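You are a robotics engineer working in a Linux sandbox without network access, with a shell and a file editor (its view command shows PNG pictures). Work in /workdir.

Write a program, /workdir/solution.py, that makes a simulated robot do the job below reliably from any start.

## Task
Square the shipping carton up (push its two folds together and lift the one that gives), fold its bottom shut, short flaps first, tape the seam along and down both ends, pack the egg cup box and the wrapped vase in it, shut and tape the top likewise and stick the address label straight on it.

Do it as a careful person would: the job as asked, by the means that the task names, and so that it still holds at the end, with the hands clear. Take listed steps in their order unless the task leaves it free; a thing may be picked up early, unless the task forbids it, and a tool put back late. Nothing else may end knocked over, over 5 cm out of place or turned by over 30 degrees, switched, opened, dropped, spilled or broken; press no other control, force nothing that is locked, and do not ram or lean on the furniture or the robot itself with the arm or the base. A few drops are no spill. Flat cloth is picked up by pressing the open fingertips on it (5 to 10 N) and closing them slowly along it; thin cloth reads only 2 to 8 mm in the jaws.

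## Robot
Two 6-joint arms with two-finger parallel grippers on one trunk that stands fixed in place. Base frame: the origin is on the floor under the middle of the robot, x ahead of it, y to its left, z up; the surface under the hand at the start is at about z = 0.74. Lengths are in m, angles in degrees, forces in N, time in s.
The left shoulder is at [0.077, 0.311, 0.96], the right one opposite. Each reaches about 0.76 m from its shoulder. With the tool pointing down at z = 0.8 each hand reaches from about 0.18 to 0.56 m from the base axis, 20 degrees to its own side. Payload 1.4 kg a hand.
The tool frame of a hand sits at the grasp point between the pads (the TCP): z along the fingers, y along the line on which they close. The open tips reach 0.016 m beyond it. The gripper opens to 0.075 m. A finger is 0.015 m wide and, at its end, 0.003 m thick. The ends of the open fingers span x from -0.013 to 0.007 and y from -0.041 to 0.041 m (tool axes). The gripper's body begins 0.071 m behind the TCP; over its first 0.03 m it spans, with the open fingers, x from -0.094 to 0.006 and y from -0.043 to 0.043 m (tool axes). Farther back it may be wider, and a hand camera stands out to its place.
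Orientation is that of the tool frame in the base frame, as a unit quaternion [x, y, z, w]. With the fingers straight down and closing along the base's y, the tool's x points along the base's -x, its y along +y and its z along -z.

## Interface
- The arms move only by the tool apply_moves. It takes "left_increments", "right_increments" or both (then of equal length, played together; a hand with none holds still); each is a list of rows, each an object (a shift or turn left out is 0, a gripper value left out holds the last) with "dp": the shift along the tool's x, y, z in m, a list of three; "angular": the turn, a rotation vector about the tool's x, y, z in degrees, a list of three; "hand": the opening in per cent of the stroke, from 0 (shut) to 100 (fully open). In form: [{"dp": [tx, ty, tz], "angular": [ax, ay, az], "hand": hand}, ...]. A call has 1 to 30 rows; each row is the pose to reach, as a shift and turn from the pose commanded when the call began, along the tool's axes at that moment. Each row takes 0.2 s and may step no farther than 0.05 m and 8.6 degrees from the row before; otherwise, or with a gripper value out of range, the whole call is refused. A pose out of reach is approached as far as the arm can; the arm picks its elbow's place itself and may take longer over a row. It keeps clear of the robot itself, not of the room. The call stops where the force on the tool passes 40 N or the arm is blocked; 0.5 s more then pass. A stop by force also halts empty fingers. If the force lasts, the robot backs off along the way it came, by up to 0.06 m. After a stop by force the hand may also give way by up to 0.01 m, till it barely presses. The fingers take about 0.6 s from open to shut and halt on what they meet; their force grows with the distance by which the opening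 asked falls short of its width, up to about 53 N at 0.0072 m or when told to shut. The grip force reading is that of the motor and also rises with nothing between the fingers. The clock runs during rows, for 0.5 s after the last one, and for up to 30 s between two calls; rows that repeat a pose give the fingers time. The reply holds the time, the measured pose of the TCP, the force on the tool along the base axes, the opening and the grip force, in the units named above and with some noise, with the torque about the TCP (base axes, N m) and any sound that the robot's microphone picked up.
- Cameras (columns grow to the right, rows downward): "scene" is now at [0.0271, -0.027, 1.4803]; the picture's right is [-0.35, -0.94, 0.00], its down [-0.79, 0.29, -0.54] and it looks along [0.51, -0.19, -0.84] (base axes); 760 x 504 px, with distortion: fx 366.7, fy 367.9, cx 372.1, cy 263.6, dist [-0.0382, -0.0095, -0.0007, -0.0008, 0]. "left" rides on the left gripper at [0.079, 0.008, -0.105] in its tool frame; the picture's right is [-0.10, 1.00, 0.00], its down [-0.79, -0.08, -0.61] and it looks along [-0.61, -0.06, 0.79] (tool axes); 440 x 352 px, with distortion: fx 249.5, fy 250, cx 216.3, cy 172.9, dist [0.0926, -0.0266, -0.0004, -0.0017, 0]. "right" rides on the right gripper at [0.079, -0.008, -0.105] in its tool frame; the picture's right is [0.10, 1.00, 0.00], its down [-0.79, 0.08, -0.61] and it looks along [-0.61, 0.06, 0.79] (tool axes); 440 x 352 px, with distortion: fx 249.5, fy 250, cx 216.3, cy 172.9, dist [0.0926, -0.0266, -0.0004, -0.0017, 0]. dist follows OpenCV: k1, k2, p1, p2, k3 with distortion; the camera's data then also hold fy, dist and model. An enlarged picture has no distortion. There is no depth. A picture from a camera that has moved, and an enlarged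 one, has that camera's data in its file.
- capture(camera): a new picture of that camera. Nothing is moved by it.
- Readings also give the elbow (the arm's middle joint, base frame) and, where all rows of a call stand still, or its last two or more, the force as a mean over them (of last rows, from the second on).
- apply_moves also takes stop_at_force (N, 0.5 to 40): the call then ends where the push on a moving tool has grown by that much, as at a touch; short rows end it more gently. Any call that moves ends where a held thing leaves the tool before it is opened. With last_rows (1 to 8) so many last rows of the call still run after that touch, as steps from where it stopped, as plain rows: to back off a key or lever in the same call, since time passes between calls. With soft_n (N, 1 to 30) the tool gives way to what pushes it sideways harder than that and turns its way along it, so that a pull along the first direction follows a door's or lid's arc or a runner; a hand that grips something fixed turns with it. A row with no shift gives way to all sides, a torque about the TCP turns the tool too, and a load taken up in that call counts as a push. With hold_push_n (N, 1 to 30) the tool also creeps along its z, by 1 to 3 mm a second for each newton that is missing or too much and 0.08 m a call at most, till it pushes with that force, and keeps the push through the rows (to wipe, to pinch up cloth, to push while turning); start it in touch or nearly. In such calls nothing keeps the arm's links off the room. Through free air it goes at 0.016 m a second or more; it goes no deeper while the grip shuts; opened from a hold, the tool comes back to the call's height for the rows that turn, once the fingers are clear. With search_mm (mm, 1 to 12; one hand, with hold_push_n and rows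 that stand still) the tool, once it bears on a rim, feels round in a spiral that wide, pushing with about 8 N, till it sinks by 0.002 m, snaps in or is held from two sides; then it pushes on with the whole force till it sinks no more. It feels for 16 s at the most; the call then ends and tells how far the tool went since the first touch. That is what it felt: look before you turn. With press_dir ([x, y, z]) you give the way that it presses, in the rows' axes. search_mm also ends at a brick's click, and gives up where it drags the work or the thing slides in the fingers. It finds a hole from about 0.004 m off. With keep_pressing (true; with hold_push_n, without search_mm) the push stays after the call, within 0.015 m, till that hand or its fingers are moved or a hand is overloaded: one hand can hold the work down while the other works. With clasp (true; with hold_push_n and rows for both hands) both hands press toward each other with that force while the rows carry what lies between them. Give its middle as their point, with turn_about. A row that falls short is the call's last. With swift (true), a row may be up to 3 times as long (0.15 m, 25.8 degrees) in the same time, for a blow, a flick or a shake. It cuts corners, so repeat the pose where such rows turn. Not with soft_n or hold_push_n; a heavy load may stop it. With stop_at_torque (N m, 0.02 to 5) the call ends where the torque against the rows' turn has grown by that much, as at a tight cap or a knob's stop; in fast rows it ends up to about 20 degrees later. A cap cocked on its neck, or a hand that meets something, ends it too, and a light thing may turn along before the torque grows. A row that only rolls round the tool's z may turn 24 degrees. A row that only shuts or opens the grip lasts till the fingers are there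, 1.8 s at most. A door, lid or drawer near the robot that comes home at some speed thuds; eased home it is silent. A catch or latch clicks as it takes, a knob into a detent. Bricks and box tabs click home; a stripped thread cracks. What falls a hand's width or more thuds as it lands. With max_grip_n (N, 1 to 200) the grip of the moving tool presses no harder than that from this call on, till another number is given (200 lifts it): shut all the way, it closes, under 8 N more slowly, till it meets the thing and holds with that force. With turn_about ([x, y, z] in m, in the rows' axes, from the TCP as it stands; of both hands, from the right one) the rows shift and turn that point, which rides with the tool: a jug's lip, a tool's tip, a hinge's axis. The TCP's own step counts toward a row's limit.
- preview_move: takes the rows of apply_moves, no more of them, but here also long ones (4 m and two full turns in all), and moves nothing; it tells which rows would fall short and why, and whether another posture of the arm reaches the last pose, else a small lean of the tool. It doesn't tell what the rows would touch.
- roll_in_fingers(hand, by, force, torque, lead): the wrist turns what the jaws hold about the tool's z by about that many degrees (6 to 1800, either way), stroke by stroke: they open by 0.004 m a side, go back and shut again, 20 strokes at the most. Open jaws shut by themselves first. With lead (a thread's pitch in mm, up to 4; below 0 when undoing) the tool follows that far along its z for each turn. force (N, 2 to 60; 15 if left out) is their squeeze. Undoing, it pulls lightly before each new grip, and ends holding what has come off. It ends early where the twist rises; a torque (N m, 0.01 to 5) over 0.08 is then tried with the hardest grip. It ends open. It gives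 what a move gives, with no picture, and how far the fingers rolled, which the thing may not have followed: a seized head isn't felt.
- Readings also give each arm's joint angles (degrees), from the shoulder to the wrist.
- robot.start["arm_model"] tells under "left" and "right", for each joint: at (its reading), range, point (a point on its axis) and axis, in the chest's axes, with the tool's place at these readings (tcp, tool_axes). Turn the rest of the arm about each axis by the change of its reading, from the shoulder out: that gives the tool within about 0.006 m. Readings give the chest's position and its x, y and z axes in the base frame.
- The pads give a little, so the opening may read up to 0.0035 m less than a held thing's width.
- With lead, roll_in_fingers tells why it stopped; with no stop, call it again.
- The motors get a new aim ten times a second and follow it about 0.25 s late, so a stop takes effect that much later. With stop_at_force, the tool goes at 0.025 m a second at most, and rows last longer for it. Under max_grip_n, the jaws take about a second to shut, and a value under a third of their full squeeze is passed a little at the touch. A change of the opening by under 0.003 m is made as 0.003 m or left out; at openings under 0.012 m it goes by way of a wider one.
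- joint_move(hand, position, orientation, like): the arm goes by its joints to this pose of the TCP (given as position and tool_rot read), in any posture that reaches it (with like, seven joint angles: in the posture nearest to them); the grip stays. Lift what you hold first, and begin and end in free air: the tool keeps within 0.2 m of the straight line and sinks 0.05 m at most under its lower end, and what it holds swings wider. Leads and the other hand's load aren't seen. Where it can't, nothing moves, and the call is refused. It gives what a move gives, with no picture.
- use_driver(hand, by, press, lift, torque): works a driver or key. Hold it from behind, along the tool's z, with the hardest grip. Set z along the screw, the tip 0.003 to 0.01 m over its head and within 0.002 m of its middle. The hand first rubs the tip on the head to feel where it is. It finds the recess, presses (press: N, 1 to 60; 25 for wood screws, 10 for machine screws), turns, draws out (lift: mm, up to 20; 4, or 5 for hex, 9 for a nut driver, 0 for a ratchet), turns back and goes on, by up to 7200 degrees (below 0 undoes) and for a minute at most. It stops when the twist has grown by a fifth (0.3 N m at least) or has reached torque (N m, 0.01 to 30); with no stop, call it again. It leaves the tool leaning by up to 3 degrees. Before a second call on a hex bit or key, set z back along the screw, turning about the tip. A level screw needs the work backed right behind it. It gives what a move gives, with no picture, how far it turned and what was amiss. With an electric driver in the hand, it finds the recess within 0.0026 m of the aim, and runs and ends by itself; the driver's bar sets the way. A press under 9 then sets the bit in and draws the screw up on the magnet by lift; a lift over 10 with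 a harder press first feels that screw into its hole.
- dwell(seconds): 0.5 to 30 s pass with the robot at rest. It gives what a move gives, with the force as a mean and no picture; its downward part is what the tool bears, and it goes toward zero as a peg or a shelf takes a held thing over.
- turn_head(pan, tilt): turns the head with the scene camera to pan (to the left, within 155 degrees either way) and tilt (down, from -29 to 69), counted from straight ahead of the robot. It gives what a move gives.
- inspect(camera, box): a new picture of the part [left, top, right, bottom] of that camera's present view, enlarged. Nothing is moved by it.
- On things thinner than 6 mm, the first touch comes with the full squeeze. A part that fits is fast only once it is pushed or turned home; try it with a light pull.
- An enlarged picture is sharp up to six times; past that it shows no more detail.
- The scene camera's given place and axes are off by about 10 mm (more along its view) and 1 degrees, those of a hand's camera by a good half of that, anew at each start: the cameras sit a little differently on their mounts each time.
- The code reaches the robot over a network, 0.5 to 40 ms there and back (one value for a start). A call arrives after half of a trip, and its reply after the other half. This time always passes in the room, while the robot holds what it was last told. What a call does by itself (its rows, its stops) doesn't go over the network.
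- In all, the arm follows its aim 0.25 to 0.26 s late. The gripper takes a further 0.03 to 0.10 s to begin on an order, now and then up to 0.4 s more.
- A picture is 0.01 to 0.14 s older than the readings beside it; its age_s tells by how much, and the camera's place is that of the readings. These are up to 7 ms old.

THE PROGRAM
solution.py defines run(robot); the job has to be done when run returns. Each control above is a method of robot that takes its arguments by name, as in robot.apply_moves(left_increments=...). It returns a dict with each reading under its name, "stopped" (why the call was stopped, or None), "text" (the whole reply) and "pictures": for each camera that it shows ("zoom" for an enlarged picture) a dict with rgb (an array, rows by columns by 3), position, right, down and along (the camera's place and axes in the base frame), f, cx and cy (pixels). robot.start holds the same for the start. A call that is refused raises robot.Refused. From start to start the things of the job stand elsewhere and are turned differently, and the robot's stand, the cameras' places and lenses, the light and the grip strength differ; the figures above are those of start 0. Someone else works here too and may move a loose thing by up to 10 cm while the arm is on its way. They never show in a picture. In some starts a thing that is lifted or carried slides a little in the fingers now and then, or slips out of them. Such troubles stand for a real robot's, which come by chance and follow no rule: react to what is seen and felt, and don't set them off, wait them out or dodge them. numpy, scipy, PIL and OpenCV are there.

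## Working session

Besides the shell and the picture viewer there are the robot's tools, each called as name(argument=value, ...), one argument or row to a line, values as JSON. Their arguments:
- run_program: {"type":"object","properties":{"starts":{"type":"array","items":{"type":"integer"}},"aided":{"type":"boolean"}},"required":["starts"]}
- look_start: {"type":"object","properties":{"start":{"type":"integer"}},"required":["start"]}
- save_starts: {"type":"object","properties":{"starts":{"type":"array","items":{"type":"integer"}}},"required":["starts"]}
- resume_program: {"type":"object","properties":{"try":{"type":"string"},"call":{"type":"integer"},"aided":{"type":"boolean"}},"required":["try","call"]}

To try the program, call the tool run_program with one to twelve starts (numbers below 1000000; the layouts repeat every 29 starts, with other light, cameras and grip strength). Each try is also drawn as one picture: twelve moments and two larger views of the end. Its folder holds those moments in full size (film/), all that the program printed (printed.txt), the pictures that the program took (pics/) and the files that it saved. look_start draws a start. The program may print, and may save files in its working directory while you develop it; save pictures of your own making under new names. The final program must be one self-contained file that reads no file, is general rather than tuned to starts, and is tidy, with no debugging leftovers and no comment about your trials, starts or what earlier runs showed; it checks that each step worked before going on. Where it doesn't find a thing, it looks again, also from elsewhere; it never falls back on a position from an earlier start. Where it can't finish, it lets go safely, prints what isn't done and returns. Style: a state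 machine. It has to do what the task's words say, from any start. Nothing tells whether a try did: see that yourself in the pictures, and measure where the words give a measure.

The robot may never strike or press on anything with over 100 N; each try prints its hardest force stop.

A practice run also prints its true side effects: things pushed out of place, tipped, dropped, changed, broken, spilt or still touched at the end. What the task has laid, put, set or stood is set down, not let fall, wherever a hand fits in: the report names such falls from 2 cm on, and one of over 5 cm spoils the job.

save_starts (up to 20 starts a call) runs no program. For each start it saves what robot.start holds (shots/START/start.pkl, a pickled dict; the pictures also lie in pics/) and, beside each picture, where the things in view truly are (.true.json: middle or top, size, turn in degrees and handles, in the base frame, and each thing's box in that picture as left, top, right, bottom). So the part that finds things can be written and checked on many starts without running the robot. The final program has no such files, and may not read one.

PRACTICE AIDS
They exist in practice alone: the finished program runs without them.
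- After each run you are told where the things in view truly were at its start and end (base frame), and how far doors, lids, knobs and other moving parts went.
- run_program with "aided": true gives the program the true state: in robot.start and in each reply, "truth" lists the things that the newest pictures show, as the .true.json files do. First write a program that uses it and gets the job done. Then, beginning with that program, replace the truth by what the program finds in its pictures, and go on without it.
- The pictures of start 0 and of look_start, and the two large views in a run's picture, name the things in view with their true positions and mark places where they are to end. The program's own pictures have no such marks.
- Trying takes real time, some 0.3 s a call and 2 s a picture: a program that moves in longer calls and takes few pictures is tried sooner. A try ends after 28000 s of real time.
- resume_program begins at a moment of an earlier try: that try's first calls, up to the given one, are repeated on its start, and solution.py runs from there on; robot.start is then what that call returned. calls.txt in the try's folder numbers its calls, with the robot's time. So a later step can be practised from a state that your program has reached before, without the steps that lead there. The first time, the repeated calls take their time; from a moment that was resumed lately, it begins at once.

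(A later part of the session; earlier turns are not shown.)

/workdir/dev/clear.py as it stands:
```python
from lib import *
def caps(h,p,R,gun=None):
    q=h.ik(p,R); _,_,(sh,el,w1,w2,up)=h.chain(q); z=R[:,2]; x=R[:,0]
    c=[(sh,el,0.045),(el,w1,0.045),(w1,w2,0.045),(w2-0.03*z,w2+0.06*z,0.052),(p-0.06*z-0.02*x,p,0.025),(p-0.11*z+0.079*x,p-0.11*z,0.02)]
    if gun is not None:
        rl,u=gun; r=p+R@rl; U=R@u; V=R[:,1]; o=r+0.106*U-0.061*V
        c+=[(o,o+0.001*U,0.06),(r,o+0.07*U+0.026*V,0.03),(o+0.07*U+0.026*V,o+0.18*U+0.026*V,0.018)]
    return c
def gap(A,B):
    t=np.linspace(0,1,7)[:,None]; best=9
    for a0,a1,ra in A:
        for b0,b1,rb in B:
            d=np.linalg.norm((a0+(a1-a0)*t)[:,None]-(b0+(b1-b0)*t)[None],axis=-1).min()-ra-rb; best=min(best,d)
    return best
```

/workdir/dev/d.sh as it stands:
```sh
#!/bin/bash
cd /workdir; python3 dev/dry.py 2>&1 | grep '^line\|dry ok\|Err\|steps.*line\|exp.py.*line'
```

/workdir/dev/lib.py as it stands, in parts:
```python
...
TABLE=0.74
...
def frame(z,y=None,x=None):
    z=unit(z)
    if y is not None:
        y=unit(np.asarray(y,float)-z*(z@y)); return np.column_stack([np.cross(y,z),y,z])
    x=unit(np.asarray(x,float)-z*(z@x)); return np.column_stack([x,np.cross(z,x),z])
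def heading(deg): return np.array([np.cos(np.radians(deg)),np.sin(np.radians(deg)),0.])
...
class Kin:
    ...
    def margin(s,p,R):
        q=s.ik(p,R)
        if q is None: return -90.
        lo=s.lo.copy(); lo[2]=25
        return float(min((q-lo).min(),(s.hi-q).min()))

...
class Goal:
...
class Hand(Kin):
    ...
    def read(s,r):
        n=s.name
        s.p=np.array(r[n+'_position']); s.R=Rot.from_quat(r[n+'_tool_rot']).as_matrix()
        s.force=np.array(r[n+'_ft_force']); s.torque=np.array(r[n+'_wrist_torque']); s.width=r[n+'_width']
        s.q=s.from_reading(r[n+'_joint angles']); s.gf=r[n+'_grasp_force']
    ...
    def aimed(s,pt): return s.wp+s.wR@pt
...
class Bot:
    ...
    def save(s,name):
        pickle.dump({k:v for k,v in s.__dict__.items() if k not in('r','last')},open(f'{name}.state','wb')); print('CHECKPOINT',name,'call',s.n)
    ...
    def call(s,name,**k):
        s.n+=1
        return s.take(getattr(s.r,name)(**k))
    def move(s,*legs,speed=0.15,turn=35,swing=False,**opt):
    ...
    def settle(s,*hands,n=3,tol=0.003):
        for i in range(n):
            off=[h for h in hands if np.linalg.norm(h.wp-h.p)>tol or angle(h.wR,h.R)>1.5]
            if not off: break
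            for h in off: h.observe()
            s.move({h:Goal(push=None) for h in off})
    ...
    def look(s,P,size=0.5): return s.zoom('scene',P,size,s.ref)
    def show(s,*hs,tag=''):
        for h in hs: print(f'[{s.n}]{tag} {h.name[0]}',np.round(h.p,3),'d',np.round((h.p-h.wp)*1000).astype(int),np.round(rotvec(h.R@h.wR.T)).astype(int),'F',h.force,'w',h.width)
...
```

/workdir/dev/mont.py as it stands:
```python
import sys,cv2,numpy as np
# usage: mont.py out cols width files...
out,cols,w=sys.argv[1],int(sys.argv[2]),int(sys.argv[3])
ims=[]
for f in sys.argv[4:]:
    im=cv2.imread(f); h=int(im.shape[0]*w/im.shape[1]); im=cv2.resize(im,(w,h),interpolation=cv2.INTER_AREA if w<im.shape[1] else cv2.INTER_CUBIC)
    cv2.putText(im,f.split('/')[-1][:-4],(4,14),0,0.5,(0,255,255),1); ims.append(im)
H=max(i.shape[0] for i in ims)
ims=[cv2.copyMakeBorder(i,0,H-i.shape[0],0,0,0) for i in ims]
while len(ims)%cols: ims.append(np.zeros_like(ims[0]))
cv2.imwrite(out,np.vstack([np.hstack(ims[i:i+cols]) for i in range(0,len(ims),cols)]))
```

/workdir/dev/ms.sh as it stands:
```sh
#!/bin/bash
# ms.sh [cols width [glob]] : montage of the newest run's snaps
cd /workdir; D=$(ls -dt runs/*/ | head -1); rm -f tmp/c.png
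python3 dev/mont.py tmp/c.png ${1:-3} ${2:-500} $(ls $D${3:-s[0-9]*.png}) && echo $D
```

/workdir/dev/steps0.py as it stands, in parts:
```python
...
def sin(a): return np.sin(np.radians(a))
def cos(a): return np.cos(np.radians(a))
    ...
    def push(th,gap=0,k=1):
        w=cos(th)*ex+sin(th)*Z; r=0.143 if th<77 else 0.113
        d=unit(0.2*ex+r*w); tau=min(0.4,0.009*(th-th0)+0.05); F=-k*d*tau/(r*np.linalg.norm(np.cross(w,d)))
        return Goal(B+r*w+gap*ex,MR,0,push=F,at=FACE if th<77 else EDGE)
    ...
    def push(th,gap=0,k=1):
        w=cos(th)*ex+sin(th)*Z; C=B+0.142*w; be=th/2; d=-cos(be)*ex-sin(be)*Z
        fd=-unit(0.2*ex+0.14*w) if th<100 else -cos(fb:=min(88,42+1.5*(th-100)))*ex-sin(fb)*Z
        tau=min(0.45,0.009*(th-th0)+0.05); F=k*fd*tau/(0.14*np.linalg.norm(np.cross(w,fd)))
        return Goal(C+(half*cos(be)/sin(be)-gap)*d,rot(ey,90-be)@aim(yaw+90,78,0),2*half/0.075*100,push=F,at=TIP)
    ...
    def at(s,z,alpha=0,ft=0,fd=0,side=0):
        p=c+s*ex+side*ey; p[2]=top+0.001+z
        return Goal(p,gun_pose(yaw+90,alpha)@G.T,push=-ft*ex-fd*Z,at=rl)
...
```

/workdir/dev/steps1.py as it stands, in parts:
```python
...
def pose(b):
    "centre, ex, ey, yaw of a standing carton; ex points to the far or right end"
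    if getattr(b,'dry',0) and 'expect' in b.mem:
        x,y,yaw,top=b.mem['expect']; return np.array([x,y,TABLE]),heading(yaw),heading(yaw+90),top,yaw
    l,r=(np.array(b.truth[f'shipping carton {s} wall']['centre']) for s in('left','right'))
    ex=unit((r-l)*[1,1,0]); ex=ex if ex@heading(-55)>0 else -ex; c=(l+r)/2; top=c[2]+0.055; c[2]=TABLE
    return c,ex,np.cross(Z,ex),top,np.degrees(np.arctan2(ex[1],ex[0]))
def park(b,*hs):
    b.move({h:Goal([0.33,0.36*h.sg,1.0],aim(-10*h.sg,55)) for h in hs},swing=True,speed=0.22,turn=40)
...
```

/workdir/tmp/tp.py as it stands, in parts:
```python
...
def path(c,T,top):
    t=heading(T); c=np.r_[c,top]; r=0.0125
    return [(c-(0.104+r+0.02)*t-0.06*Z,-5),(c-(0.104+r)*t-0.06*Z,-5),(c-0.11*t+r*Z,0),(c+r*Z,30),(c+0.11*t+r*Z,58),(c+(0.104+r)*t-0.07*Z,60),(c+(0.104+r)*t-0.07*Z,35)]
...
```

View /workdir/tmp/c.png

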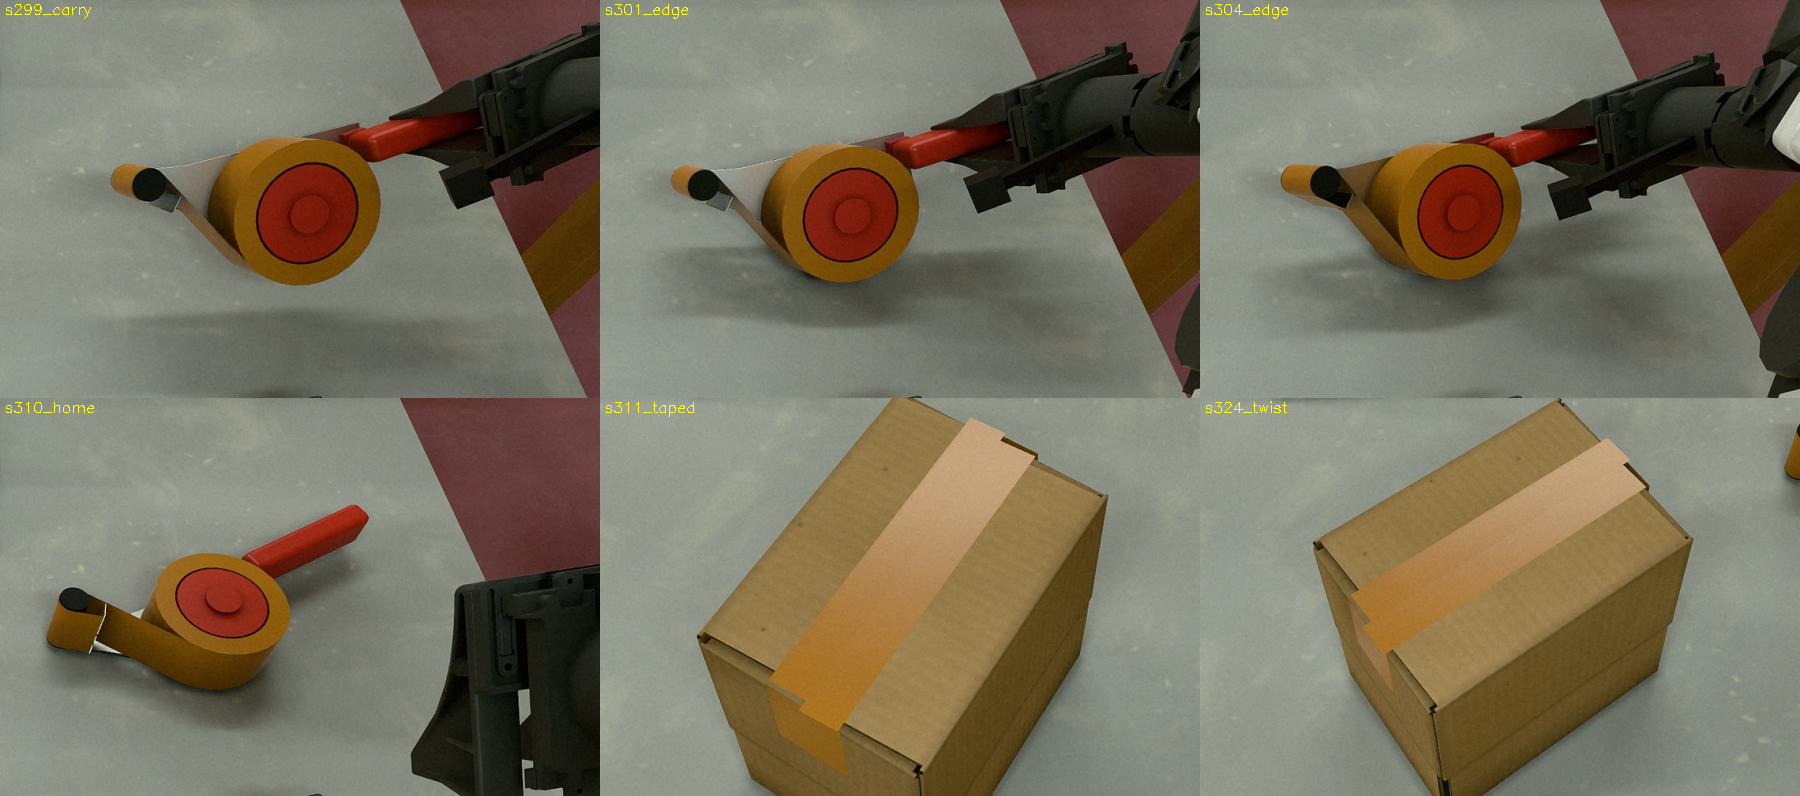

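```bash
cd /workdir
cat >> dev/steps1.py <<'E'
def clasp(c,yaw,pitch,g,gap=0,f=0,b=None,half=0.0745):
    ex,ey=heading(yaw),heading(yaw+90); u=cos(pitch)*ex-sin(pitch)*Z; out={}
    for h,n in((b.L,-ey),(b.R,ey)):
        out[h]=Goal(c-(half+gap)*n,frame(sin(g)*u+cos(g)*n,x=-u),0,push=f*n+(f>0)*0.45*Z,at=TIP)
    return out
E
cat > tmp/t.py <<'E'
import sys; sys.path.insert(0,'/workdir/dev')
from steps1 import *
from clear import *
class b: L,R=Hand('left'),Hand('right')
def m(c,yaw,pitch,g):
    out=[]
    for h,G in clasp(np.array(c),yaw,pitch,g,b=b).items():
        p=G.p-G.R@G.at; mm=h.margin(p,G.R); low=min(min(a[2],bb[2])-r for a,bb,r in caps(h,p,G.R)[2:])-TABLE if mm>-50 else 0
        out+=[round(mm),round(low*1000)]
    return out
for g in(24,32,40):
  for p0 in(0,15,30):
    print(g,p0,'grab',m([0.415,0.034,0.858],-31,p0,g),'|',*[m([x,0.0,z],0,p0+a,g) for x,z,a in((0.39,0.843,0),(0.39,0.89,45),(0.39,0.80,90))],'|',*[m([x,0.0,z],0,p0+a,g) for x,z,a in((0.43,0.843,0),(0.43,0.89,45),(0.43,0.80,90))])
E
python3 tmp/t.py
```

```text
24 0 grab [-90, 0, -37, 66] | [-21, 51, -21, 51] [17, 105, 17, 105] [11, 18, 11, 18] | [-12, 51, -12, 51] [18, 105, 18, 105] [13, 18, 13, 18]
24 15 grab [0, 68, -27, 68] | [-5, 53, -5, 53] [14, 106, 14, 106] [11, 17, 11, 17] | [4, 53, 4, 53] [16, 106, 16, 106] [13, 17, 13, 17]
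24 30 grab [8, 71, -17, 71] | [13, 56, 13, 56] [12, 107, 12, 107] [12, 16, 12, 16] | [21, 56, 21, 56] [14, 107, 14, 107] [14, 16, 14, 16]
32 0 grab [2, 66, -38, 66] | [-27, 51, -27, 51] [17, 117, 17, 117] [13, 36, 13, 36] | [-17, 51, -17, 51] [19, 117, 19, 117] [14, 36, 14, 36]
32 15 grab [6, 73, -24, 73] | [-9, 58, -9, 58] [15, 122, 15, 122] [13, 35, 13, 35] | [1, 58, 1, 58] [16, 122, 16, 122] [15, 35, 15, 35]
32 30 grab [13, 80, -8, 80] | [12, 65, 12, 65] [13, 125, 13, 125] [14, 32, 14, 32] | [21, 65, 21, 65] [15, 125, 15, 125] [16, 32, 16, 32]
40 0 grab [5, 66, -37, 66] | [-33, 51, -33, 51] [17, 130, 17, 130] [13, 45, 13, 45] | [-22, 51, -22, 51] [18, 130, 18, 130] [14, 45, 14, 45]
40 15 grab [12, 78, -17, 78] | [-13, 63, -13, 63] [14, 134, 14, 134] [13, 45, 13, 45] | [-3, 63, -3, 63] [16, 134, 16, 134] [15, 45, 15, 45]
40 30 grab [18, 88, -3, 88] | [12, 73, 12, 73] [13, 135, 13, 135] [15, 44, 15, 44] | [20, 73, 20, 73] [15, 135, 15, 135] [16, 44, 16, 44]
```

```bash
cd /workdir; cat >> dev/steps1.py <<'E'
def turn_over(b,to=(0.43,0.0),f=9,g=32,dbg=True):
    L,R=b.L,b.R; c,ex,ey,top,yaw=pose(b); to=np.r_[to,TABLE]; h=0.119
    on=lambda p,yaw,pitch,gap=0,f=0:clasp(p,yaw,pitch,g,gap,f,b)
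    def rep(t):
        if dbg: b.snap(t,to+0.1*Z,0.55); b.show(L,R); print(t,b.tr('shipping carton'))
    L.bias*=0; R.bias*=0
    b.move(on(c+(h+0.1)*Z,yaw,60,0.05),swing=True,speed=0.22,turn=40); b.move(on(c+h*Z,yaw,60,0.025)); b.settle(L,R)
    b.move(on(c+h*Z,yaw,60),on(c+h*Z,yaw,60,0,4),speed=0.04)
    b.move(*[on(c+(to-c)*t+(h+0.001)*Z,yaw*(1-t),60,0,4) for t in(0.5,1)],speed=0.06,turn=20); rep('swung')
    b.move(on(to+h*Z,0,60),on(to+h*Z,0,60,0.015),speed=0.05)
    for h0,h1 in((h,0.1035),(0.1035,0.181-h)):
        L.bias*=0; R.bias*=0
        b.move(on(to+h0*Z,0,30,0.015),turn=40); b.settle(L,R); b.move(on(to+h0*Z,0,30),on(to+h0*Z,0,30,0,f),speed=0.04); rep('clasp')
        r=np.hypot(h0,h1); a0=np.degrees(np.arctan2(h0,h1))
        b.move(*[on(to+(r*sin(a0+a)+0.01)*Z,0,30+a,0,f) for a in(0,15,30,45)],speed=0.06,turn=25); rep('half')
        b.move(*[on(to+(r*sin(a0+a)+0.01)*Z,0,30+a,0,f) for a in(60,75,90)],speed=0.06,turn=25); rep('full')
        b.move(on(to+(h1-0.002)*Z,0,120,0,f),on(to+h1*Z,0,120),on(to+h1*Z,0,120,0.015),speed=0.04)
    b.move(on(to+(h1+0.03)*Z,0,80,0.05),on(to+0.25*Z,0,60,0.08)); park(b,L,R); rep('up'); b.mem['expect']=(*to[:2],0,0.85)
E
cat > dev/exp.py <<'E'
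from steps1 import *
def run(robot):
    b=Bot(robot,'/workdir/runs/062_start0/taped.state'); L,R=b.L,b.R
    turn_over(b); b.save('upright'); print(pose(b))
E
dev/d.sh
```

```text
line 112 left margin 1 [0.4874 0.189  0.9798] [  4.  52.  48.  87. -52. -19.]
line 112 right margin 1 [ 0.3545 -0.1007  0.9531] [ 20. -15. 158. -21.  16. 117.]
line 112 left margin 1 [0.4815 0.1383 0.9214] [ -1.  64.  50.  87. -61. -31.]
line 112 right margin 1 [ 0.3374 -0.0789  0.9239] [ 26.  -6. 164. -39.  15. 117.]
line 113 right margin 1 [ 0.3525 -0.0552  0.8488] [ 29.  28. 161. -70.  11. 117.]
line 114 right margin 1 [ 0.3709 -0.0373  0.8666] [ 27.  28. 155. -66.  19. 117.]
dry ok
```

```bash
cd /workdir; python3 - <<'E'
s=open('dev/steps1.py').read()
a=s.index("    b.move(on(c+(h+0.1)*Z,yaw,60,0.05)"); e=s.index("    for h0,h1 in")
s=s[:a]+'''    def side(p,yaw,gap=0,f=0): return {k:Goal(p+k.sg*(0.0765+gap)*heading(yaw+90),aim(yaw-58*k.sg,40),0,push=-k.sg*f*heading(yaw+90),at=TIP) for k in(L,R)}
    b.move(side(c+(h+0.1)*Z,yaw,0.05),swing=True,speed=0.22,turn=40); b.move(side(c+h*Z,yaw,0.025)); b.settle(L,R)
    b.move(side(c+h*Z,yaw),side(c+h*Z,yaw,0,3),speed=0.04)
    b.track(*[side(c+(to-c)*t+h*Z,yaw*(1-t),0,3) for t in(0.5,1,1)],speed=0.06,turn=20,bearing=True); rep('swung')
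    b.move(side(to+h*Z,0),side(to+h*Z,0,0.025),speed=0.05)
'''+s[e:]
s=s.replace("b.move(on(to+h0*Z,0,30,0.015),turn=40)","b.move(on(to+h0*Z,0,30,0.02),turn=40)").replace("on(to+h1*Z,0,120,0.015)","on(to+h1*Z,0,120,0.02)")
open('dev/steps1.py','w').write(s)
E
dev/d.sh
```

```text
dry ok
```

resume_program(
  try="062_start0",
  call=311,
  aided=true,
)

```text
start 0: the program ran to its end; ended at 574 s after 34 calls; force stops 0; side effects: none; picture: runs/063_start0/film.png
truly, at the start (base frame, m): shipping carton middle [0.418, -0.008, 0.742], turned -100.0 degrees; egg cup box middle [0.435, 0.176, 0.763], turned -57.0 degrees; shipping carton inside top [0.372, 0.001, 0.813], turned -100.0 degrees; wrapped vase middle [0.605, 0.137, 0.762], turned 7.0 degrees; address label middle [0.317, -0.351, 0.815], turned -76.0 degrees; shipping carton back bottom flap middle [0.305, -0.129, 0.751], turned to 0.0 degrees (shut 90.0, open 0.0); shipping carton back wall middle [0.393, -0.146, 0.751], turned to 178.0 degrees (shut 90.0, open 0.0); shipping carton front bottom flap middle [0.331, 0.008, 0.742], turned to 0.0 degrees (shut 90.0, open 0.0); shipping carton left bottom flap middle [0.34, 0.037, 0.748], turned to 0.0 degrees (shut 90.0, open 0.0); shipping carton back top flap middle [0.48, -0.162, 0.751], turned to 0.0 degrees (shut 90.0, open 0.0); label feeder middle [0.342, -0.344, 0.777], turned -76.0 degrees; shipping carton left wall middle [0.424, 0.022, 0.748], turned to 2.0 degrees (shut 90.0, open 0.0); shipping carton front top flap middle [0.506, -0.024, 0.742], turned to 0.0 degrees (shut 90.0, open 0.0); shipping carton left top flap middle [0.507, 0.006, 0.748], turned to 0.0 degrees (shut 90.0, open 0.0); red tape gun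 middle [0.593, -0.413, 0.769], turned 114.0 degrees
truly, at the end (base frame, m): shipping carton middle [0.391, -0.064, 0.864], turned -9.0 degrees; egg cup box middle [0.322, 0.5, 0.763], turned -35.0 degrees; shipping carton inside top [0.402, 0.007, 0.911], turned -9.0 degrees; wrapped vase middle [0.516, 0.472, 0.762], turned 25.0 degrees; address label middle [0.317, -0.351, 0.815], turned -76.0 degrees; label feeder middle [0.342, -0.344, 0.777], turned -76.0 degrees; shipping carton back wall middle [0.42, 0.077, 0.864], turned to 92.8 degrees (shut 90.0, open 0.0); shipping carton back bottom flap middle [0.414, 0.041, 0.917], turned to 90.2 degrees (shut 90.0, open 0.0); shipping carton front bottom flap middle [0.397, -0.029, 0.917], turned to 90.2 degrees (shut 90.0, open 0.0); shipping carton left bottom flap middle [0.34, 0.015, 0.913], turned to 90.6 degrees (shut 90.0, open 0.0); shipping carton left wall middle [0.305, 0.022, 0.864], turned to 87.2 degrees (shut 90.0, open 0.0); shipping carton back top flap middle [0.42, 0.076, 0.775], turned to 1.1 degrees (shut 90.0, open 0.0); shipping carton front top flap middle [0.391, -0.064, 0.775], turned to 0.9 degrees (shut 90.0, open 0.0); red tape gun middle [0.63, -0.396, 0.769], turned 118.0 degrees; shipping carton right bottom flap middle [0.471, -0.002, 0.913], turned to 89.9 degrees (shut 90.0, open 0.0); shipping carton left top flap middle [0.305, 0.022, 0.779], turned to -0.0 degrees (shut 90.0, open 0.0)
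truly, parts that move: shipping carton back bottom flap turns from 90 (shut) to 0 (open) degrees: 0 at the start, 0 to 90.4 on the way, 90.2 at the end; shipping carton back wall turns from 90 (shut) to 0 (open) degrees: 178 at the start, 92.8 to 178 on the way, 92.8 at the end; shipping carton front bottom flap turns from 90 (shut) to 0 (open) degrees: 0 at the start, 0 to 90.3 on the way, 90.2 at the end; shipping carton left bottom flap turns from 90 (shut) to 0 (open) degrees: 0 at the start, 0 to 90.8 on the way, 90.6 at the end; shipping carton back top flap turns from 90 (shut) to 0 (open) degrees: 0 at the start, 0 to 1.6 on the way, 1.1 at the end; shipping carton left wall turns from 90 (shut) to 0 (open) degrees: 2 at the start, 2 to 87.2 on the way, 87.2 at the end; shipping carton front top flap turns from 90 (shut) to 0 (open) degrees: 0 at the start, 0 to 1 on the way, 0.9 at the end; shipping carton left top flap turns from 90 (shut) to 0 (open) degrees: 0 at the start, 0 to 0 on the way, -0 at the end
[321] l [0.422 0.089 0.869] d [-2  2 -1] [0 1 1] F [ 0.1  4.2 -0.1] w 0.0
[321] r [ 0.429 -0.087  0.872] d [6 0 2] [ 0 -2  0] F [-0.9 -4.2  0.3] w 0.0
swung {'centre': [0.434, -0.069, 0.864], 'yaw': 0.0, 'tilt': 90, 'foot_top_z': [0.811, 0.917], 'size': [0.2, 0.106, 0.004]}
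[327] l [0.423 0.088 0.865] d [1 0 2] [-1  0  0] F [-0.8  8.8 -0.1] w 0.0
[327] r [ 0.425 -0.088  0.865] d [3 0 2] [0 0 0] F [-0.7 -8.4  1.3] w 0.0
clasp {'centre': [0.437, -0.069, 0.864], 'yaw': 0.0, 'tilt': 90, 'foot_top_z': [0.811, 0.917], 'size': [0.2, 0.106, 0.004]}
[329] l [0.423 0.072 0.932] d [ -5 -16  16] [-4 -3 -4] F [-2.8  1.9  0.9] w 0.0
[329] r [ 0.415 -0.077  0.935] d [-13  11  20] [ 4 -2  4] F [-2.2 -0.1  0.5] w 0.0
half {'centre': [0.4, -0.067, 0.864], 'yaw': -6.0, 'tilt': 90, 'foot_top_z': [0.811, 0.917], 'size': [0.2, 0.106, 0.004]}
[331] l [0.448 0.072 0.924] d [ 13 -16  63] [-14  -4   2] F [-3.6  3.8 10.9] w 0.0
[331] r [ 0.438 -0.072  0.932] d [ 4 16 71] [13 -3 -1] F [-3.8 -2.2  9.7] w 0.0
full {'centre': [0.406, -0.064, 0.864], 'yaw': -10.0, 'tilt': 90, 'foot_top_z': [0.811, 0.917], 'size': [0.2, 0.106, 0.004]}
[337] l [0.419 0.089 0.849] d [-4  1  1] [0 0 0] F [-0.6 10.5 -0.1] w 0.0
[337] r [ 0.424 -0.09   0.849] d [ 2 -1  1] [0 0 0] F [ 0.  -9.8  1.7] w 0.0
clasp {'centre': [0.412, -0.069, 0.869], 'yaw': -8.0, 'tilt': 92, 'foot_top_z': [0.816, 0.922], 'size': [0.2, 0.106, 0.004]}
[339] l [0.433 0.089 0.881] d [5 1 5] [-1 -3  0] F [-1.9  8.6  0.2] w 0.0
[339] r [ 0.421 -0.088  0.886] d [-7  0 11] [ 2 -1  1] F [-2.7 -8.3  0.9] w 0.0
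half {'centre': [0.397, -0.066, 0.864], 'yaw': -4.0, 'tilt': 90, 'foot_top_z': [0.811, 0.917], 'size': [0.2, 0.106, 0.004]}
[341] l [0.439 0.087 0.826] d [ 5 -1  7] [-2 -3  0] F [-1.7  7.7 -0.3] w 0.0
[341] r [ 0.424 -0.088  0.836] d [-10   0  16] [2 1 1] F [-3.9 -7.2  0. ] w 0.0
full {'centre': [0.392, -0.064, 0.864], 'yaw': -8.0, 'tilt': 90, 'foot_top_z': [0.811, 0.917], 'size': [0.2, 0.106, 0.004]}
[345] l [0.331 0.358 1.003] d [ 1 -2  3] [-1 -1  0] F [0.9 0.5 1.8] w 0.0
[345] r [ 0.31  -0.356  1.   ] d [-20   4   0] [2 2 1] F [ 1.5 -0.2  0.6] w 0.0
up {'centre': [0.391, -0.064, 0.864], 'yaw': -9.0, 'tilt': 90, 'foot_top_z': [0.811, 0.917], 'size': [0.2, 0.106, 0.004]}
CHECKPOINT upright call 345
(array([0.4055, 0.0065, 0.74  ]), array([ 0.9883, -0.1524,  0.    ]), array([ 0.1524,  0.9883, -0.    ]), np.float64(0.919), np.float64(-8.767581244552984))
```

```bash
cd /workdir; dev/ms.sh 4 440
```

```text
runs/063_start0/
```

View /workdir/tmp/c.png

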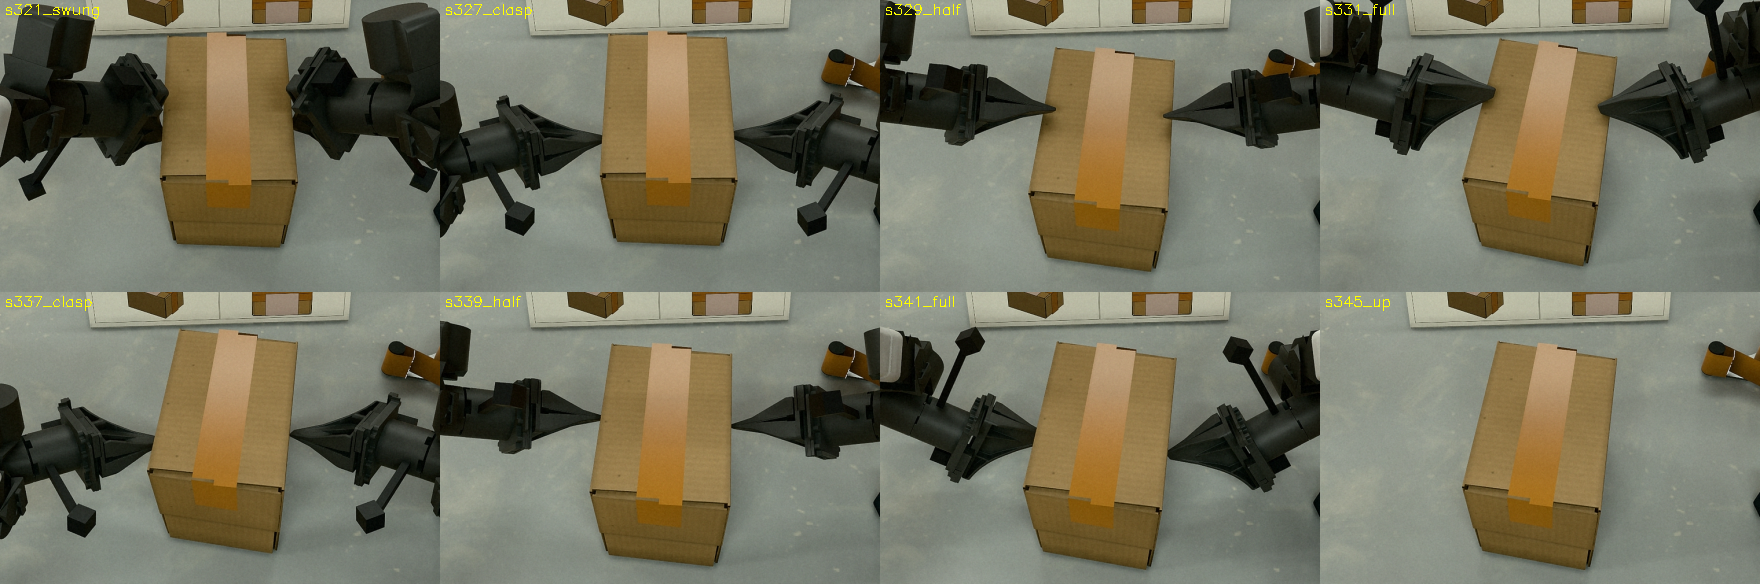

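```bash
cd /workdir
cat > dev/exp.py <<'E'
from steps1 import *
def run(robot):
    b=Bot(robot,'/workdir/runs/063_start0/upright.state'); L,R=b.L,b.R
    c,ex,ey,top,yaw=pose(b); h=0.125
    def rep(t):
        b.look(c+0.1*Z,0.55); k=b.truth['shipping carton']; print(t,b.t,pose(b)[0],round(pose(b)[3],3),k['yaw'],k['tilt'],k['foot_top_z'],L.at(TIP).round(3),R.at(TIP).round(3),L.force,R.force)
    for f in(3,5,7):
        c,ex,ey,top,yaw=pose(b); L.bias*=0; R.bias*=0
        on=lambda p,gap=0,f=0,pitch=50:clasp(p,yaw*0.5,pitch,28,gap,f,b)
        b.move(on(c+h*Z,0.03),swing=True); b.settle(L,R); b.move(on(c+h*Z),on(c+h*Z,0,f),speed=0.04); rep(f'f{f}')
        b.move(on(c+(h+0.025)*Z,0,f),speed=0.04); rep('lift'); b.call('dwell',seconds=3); rep('dwell')
        b.move(on(c+(h+0.025)*Z,0,f,75),turn=15); rep('twist'); b.move(on(c+h*Z,0,f),on(c+h*Z),on(c+h*Z,0.03),speed=0.04)
E
dev/d.sh
```

```text
dry ok
```

resume_program(
  try="063_start0",
  call=345,
  aided=true,
)

```text
start 0: the program ran to its end; ended at 619 s after 35 calls; force stops 0; side effects: none; picture: runs/064_start0/film.png
truly, at the start (base frame, m): shipping carton middle [0.418, -0.008, 0.742], turned -100.0 degrees; egg cup box middle [0.435, 0.176, 0.763], turned -57.0 degrees; shipping carton inside top [0.372, 0.001, 0.813], turned -100.0 degrees; wrapped vase middle [0.605, 0.137, 0.762], turned 7.0 degrees; address label middle [0.317, -0.351, 0.815], turned -76.0 degrees; shipping carton back bottom flap middle [0.305, -0.129, 0.751], turned to 0.0 degrees (shut 90.0, open 0.0); shipping carton back wall middle [0.393, -0.146, 0.751], turned to 178.0 degrees (shut 90.0, open 0.0); shipping carton front bottom flap middle [0.331, 0.008, 0.742], turned to 0.0 degrees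 (shut 90.0, open 0.0); shipping carton left bottom flap middle [0.34, 0.037, 0.748], turned to 0.0 degrees (shut 90.0, open 0.0); shipping carton back top flap middle [0.48, -0.162, 0.751], turned to 0.0 degrees (shut 90.0, open 0.0); label feeder middle [0.342, -0.344, 0.777], turned -76.0 degrees; shipping carton left wall middle [0.424, 0.022, 0.748], turned to 2.0 degrees (shut 90.0, open 0.0); shipping carton front top flap middle [0.506, -0.024, 0.742], turned to 0.0 degrees (shut 90.0, open 0.0); shipping carton left top flap middle [0.507, 0.006, 0.748], turned to 0.0 degrees (shut 90.0, open 0.0); red tape gun middle [0.593, -0.413, 0.769], turned 114.0 degrees
truly, at the end (base frame, m): shipping carton middle [0.4, -0.058, 0.864], turned -4.0 degrees; egg cup box middle [0.322, 0.5, 0.763], turned -35.0 degrees; shipping carton inside top [0.405, 0.014, 0.911], turned -4.0 degrees; wrapped vase middle [0.516, 0.472, 0.762], turned 25.0 degrees; address label middle [0.317, -0.351, 0.815], turned -76.0 degrees; shipping carton back wall middle [0.417, 0.085, 0.864], turned to 92.8 degrees (shut 90.0, open 0.0); shipping carton front bottom flap middle [0.403, -0.022, 0.917], turned to 90.2 degrees (shut 90.0, open 0.0); shipping carton back bottom flap middle [0.415, 0.049, 0.917], turned to 90.0 degrees (shut 90.0, open 0.0); shipping carton back top flap middle [0.417, 0.084, 0.775], turned to 1.1 degrees (shut 90.0, open 0.0); shipping carton front top flap middle [0.4, -0.058, 0.775], turned to 0.8 degrees (shut 90.0, open 0.0); shipping carton left bottom flap middle [0.342, 0.017, 0.913], turned to 90.5 degrees (shut 90.0, open 0.0); shipping carton left wall middle [0.307, 0.021, 0.864], turned to 87.2 degrees (shut 90.0, open 0.0); shipping carton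 right bottom flap middle [0.475, 0.01, 0.913], turned to 89.8 degrees (shut 90.0, open 0.0); shipping carton right wall middle [0.51, 0.006, 0.864], turned to 87.2 degrees (shut 90.0, open 0.0); shipping carton left top flap middle [0.307, 0.021, 0.779], turned to -0.0 degrees (shut 90.0, open 0.0); label feeder middle [0.342, -0.344, 0.777], turned -76.0 degrees
truly, parts that move: shipping carton back bottom flap turns from 90 (shut) to 0 (open) degrees: 0 at the start, 0 to 90.3 on the way, 90 at the end; shipping carton back wall turns from 90 (shut) to 0 (open) degrees: 178 at the start, 92.8 to 178 on the way, 92.8 at the end; shipping carton front bottom flap turns from 90 (shut) to 0 (open) degrees: 0 at the start, 0 to 90.3 on the way, 90.2 at the end; shipping carton left bottom flap turns from 90 (shut) to 0 (open) degrees: 0 at the start, 0 to 90.8 on the way, 90.5 at the end; shipping carton back top flap turns from 90 (shut) to 0 (open) degrees: 0 at the start, 0 to 1.6 on the way, 1.1 at the end; shipping carton left wall turns from 90 (shut) to 0 (open) degrees: 2 at the start, 2 to 87.2 on the way, 87.2 at the end; shipping carton front top flap turns from 90 (shut) to 0 (open) degrees: 0 at the start, 0 to 1 on the way, 0.8 at the end; shipping carton left top flap turns from 90 (shut) to 0 (open) degrees: 0 at the start, 0 to 0 on the way, -0 at the end
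f3 581.9 [0.407  0.0085 0.74  ] 0.919 -8.0 90 [0.811, 0.917] [0.412 0.081 0.871] [ 0.399 -0.068  0.864] [0.6 3.7 1.5] [-2.  -3.7  0.9]
lift 583.3 [0.407 0.009 0.74 ] 0.919 -7.0 90 [0.811, 0.917] [0.412 0.081 0.894] [ 0.4   -0.068  0.892] [ 1.1  2.3 -1.9] [-1.3 -1.9 -1.7]
dwell 586.9 [0.407  0.0085 0.74  ] 0.919 -7.0 90 [0.811, 0.917] [0.412 0.081 0.893] [ 0.4   -0.068  0.891] [ 1.   4.1 -1.4] [-1.7 -2.3 -1.9]
twist 589.2 [0.407 0.009 0.74 ] 0.919 -7.0 90 [0.811, 0.917] [0.417 0.08  0.897] [ 0.397 -0.068  0.898] [-1.5  2.7  0.5] [-1.8 -1.7 -0.1]
f5 595.6 [0.407  0.0085 0.74  ] 0.919 -7.0 90 [0.811, 0.917] [0.413 0.081 0.871] [ 0.402 -0.068  0.863] [1.  5.8 0.7] [-1.5 -5.9  1.3]
lift 597.0 [0.4075 0.0085 0.74  ] 0.919 -5.0 90 [0.811, 0.917] [0.411 0.081 0.893] [ 0.405 -0.069  0.892] [ 0.8  4.2 -0.8] [-0.5 -4.1 -1.1]
dwell 600.6 [0.4075 0.0085 0.74  ] 0.919 -5.0 90 [0.811, 0.917] [0.41  0.081 0.892] [ 0.404 -0.069  0.891] [ 1.4  4.9 -0.9] [ 0.4 -6.4  0.9]
twist 603.1 [0.4075 0.0075 0.74  ] 0.919 -5.0 90 [0.811, 0.917] [0.412 0.08  0.894] [ 0.399 -0.069  0.891] [-1.8  4.5  0.4] [-1.1 -4.8 -0.7]
f7 609.3 [0.4075 0.0125 0.74  ] 0.919 -5.0 90 [0.811, 0.917] [0.412 0.085 0.868] [ 0.404 -0.064  0.868] [0.8 8.1 1. ] [-1.8 -9.2  1.1]
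lift 610.7 [0.4085 0.0135 0.74  ] 0.919 -4.0 90 [0.811, 0.917] [0.41  0.085 0.891] [ 0.405 -0.064  0.894] [ 0.5  7.  -0.3] [-0.7 -6.2 -0.5]
dwell 614.3 [0.4085 0.013  0.74  ] 0.919 -4.0 90 [0.811, 0.917] [0.409 0.085 0.89 ] [ 0.405 -0.064  0.893] [ 0.5  7.4 -0.9] [-1.7 -7.9 -1.7]
twist 616.6 [0.4085 0.013  0.74  ] 0.919 -4.0 90 [0.811, 0.917] [0.415 0.084 0.895] [ 0.405 -0.064  0.891] [-0.8  7.   0.9] [-1.9 -7.4 -0.7]
```

```bash
cd /workdir; cat > dev/exp.py <<'E'
from steps1 import *
def run(robot):
    b=Bot(robot,'/workdir/runs/063_start0/upright.state'); L,R=b.L,b.R
    c,ex,ey,top,yaw=pose(b); h=0.15; yaw=-3
    def lag(t): print(t,*[((k.at(TIP)-k.aimed(TIP))*1000).round() for k in(L,R)],L.force,R.force)
    for g,pitch,roll in((28,50,0),(10,45,0),(28,50,70),(45,60,0)):
        L.bias*=0; R.bias*=0
        def on(p,gap=0,f=0):
            out=clasp(p,yaw,pitch,g,gap,f,b)
            for k,G in out.items(): G.R=G.R@rot(Z,-k.sg*roll); G.push[2]=0
            return out
        b.move(on(c+h*Z,0.03),swing=True); b.settle(L,R); b.move(on(c+h*Z),on(c+h*Z,0,6),speed=0.04); lag(f'g{g} r{roll}')
        b.move(on(c+(h-0.04)*Z,0,6),speed=0.04); lag('down'); b.call('dwell',seconds=3); lag('dwell')
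        b.move(on(c+(h-0.04)*Z),on(c+(h-0.04)*Z,0.03),speed=0.04)
E
dev/d.sh
```

```text
line 12 right margin 6 [ 0.4272 -0.0885  0.8884] [  6.  46. 127. -59.  72. 112.]
line 13 right margin 6 [ 0.423  -0.0787  0.8569] [  8.  53. 125. -64.  71. 112.]
line 14 right margin 6 [ 0.4248 -0.0836  0.8485] [  7.  55. 124. -65.  72. 112.]
line 12 left margin 1 [0.4208 0.1086 0.8934] [  -4.   34.  131.  -27.  -67. -117.]
line 12 right margin 1 [ 0.4099 -0.1069  0.8846] [  4.  37. 137. -48.  65. 117.]
line 12 left margin 1 [0.396  0.1005 0.8976] [  -6.   26.  140.  -31.  -59. -117.]
line 12 right margin 1 [ 0.3788 -0.0954  0.8924] [  8.  25. 148. -46.  53. 117.]
line 13 left margin 1 [0.3778 0.067  0.8858] [ -12.   30.  140.  -39.  -59. -117.]
line 13 right margin 1 [ 0.3715 -0.0605  0.8889] [ 14.  29. 146. -53.  52. 117.]
line 14 left margin 1 [0.388  0.0715 0.854 ] [ -11.   39.  139.  -46.  -58. -117.]
line 14 right margin 1 [ 0.3772 -0.0658  0.8533] [ 13.  39. 145. -61.  51. 117.]
line 12 left margin 1 [0.4289 0.1102 0.8777] [  -5.   29.  133.  -22.  -54. -117.]
line 12 right margin 1 [ 0.3948 -0.1049  0.8626] [  6.  33. 145. -49.  53. 117.]
dry ok
```

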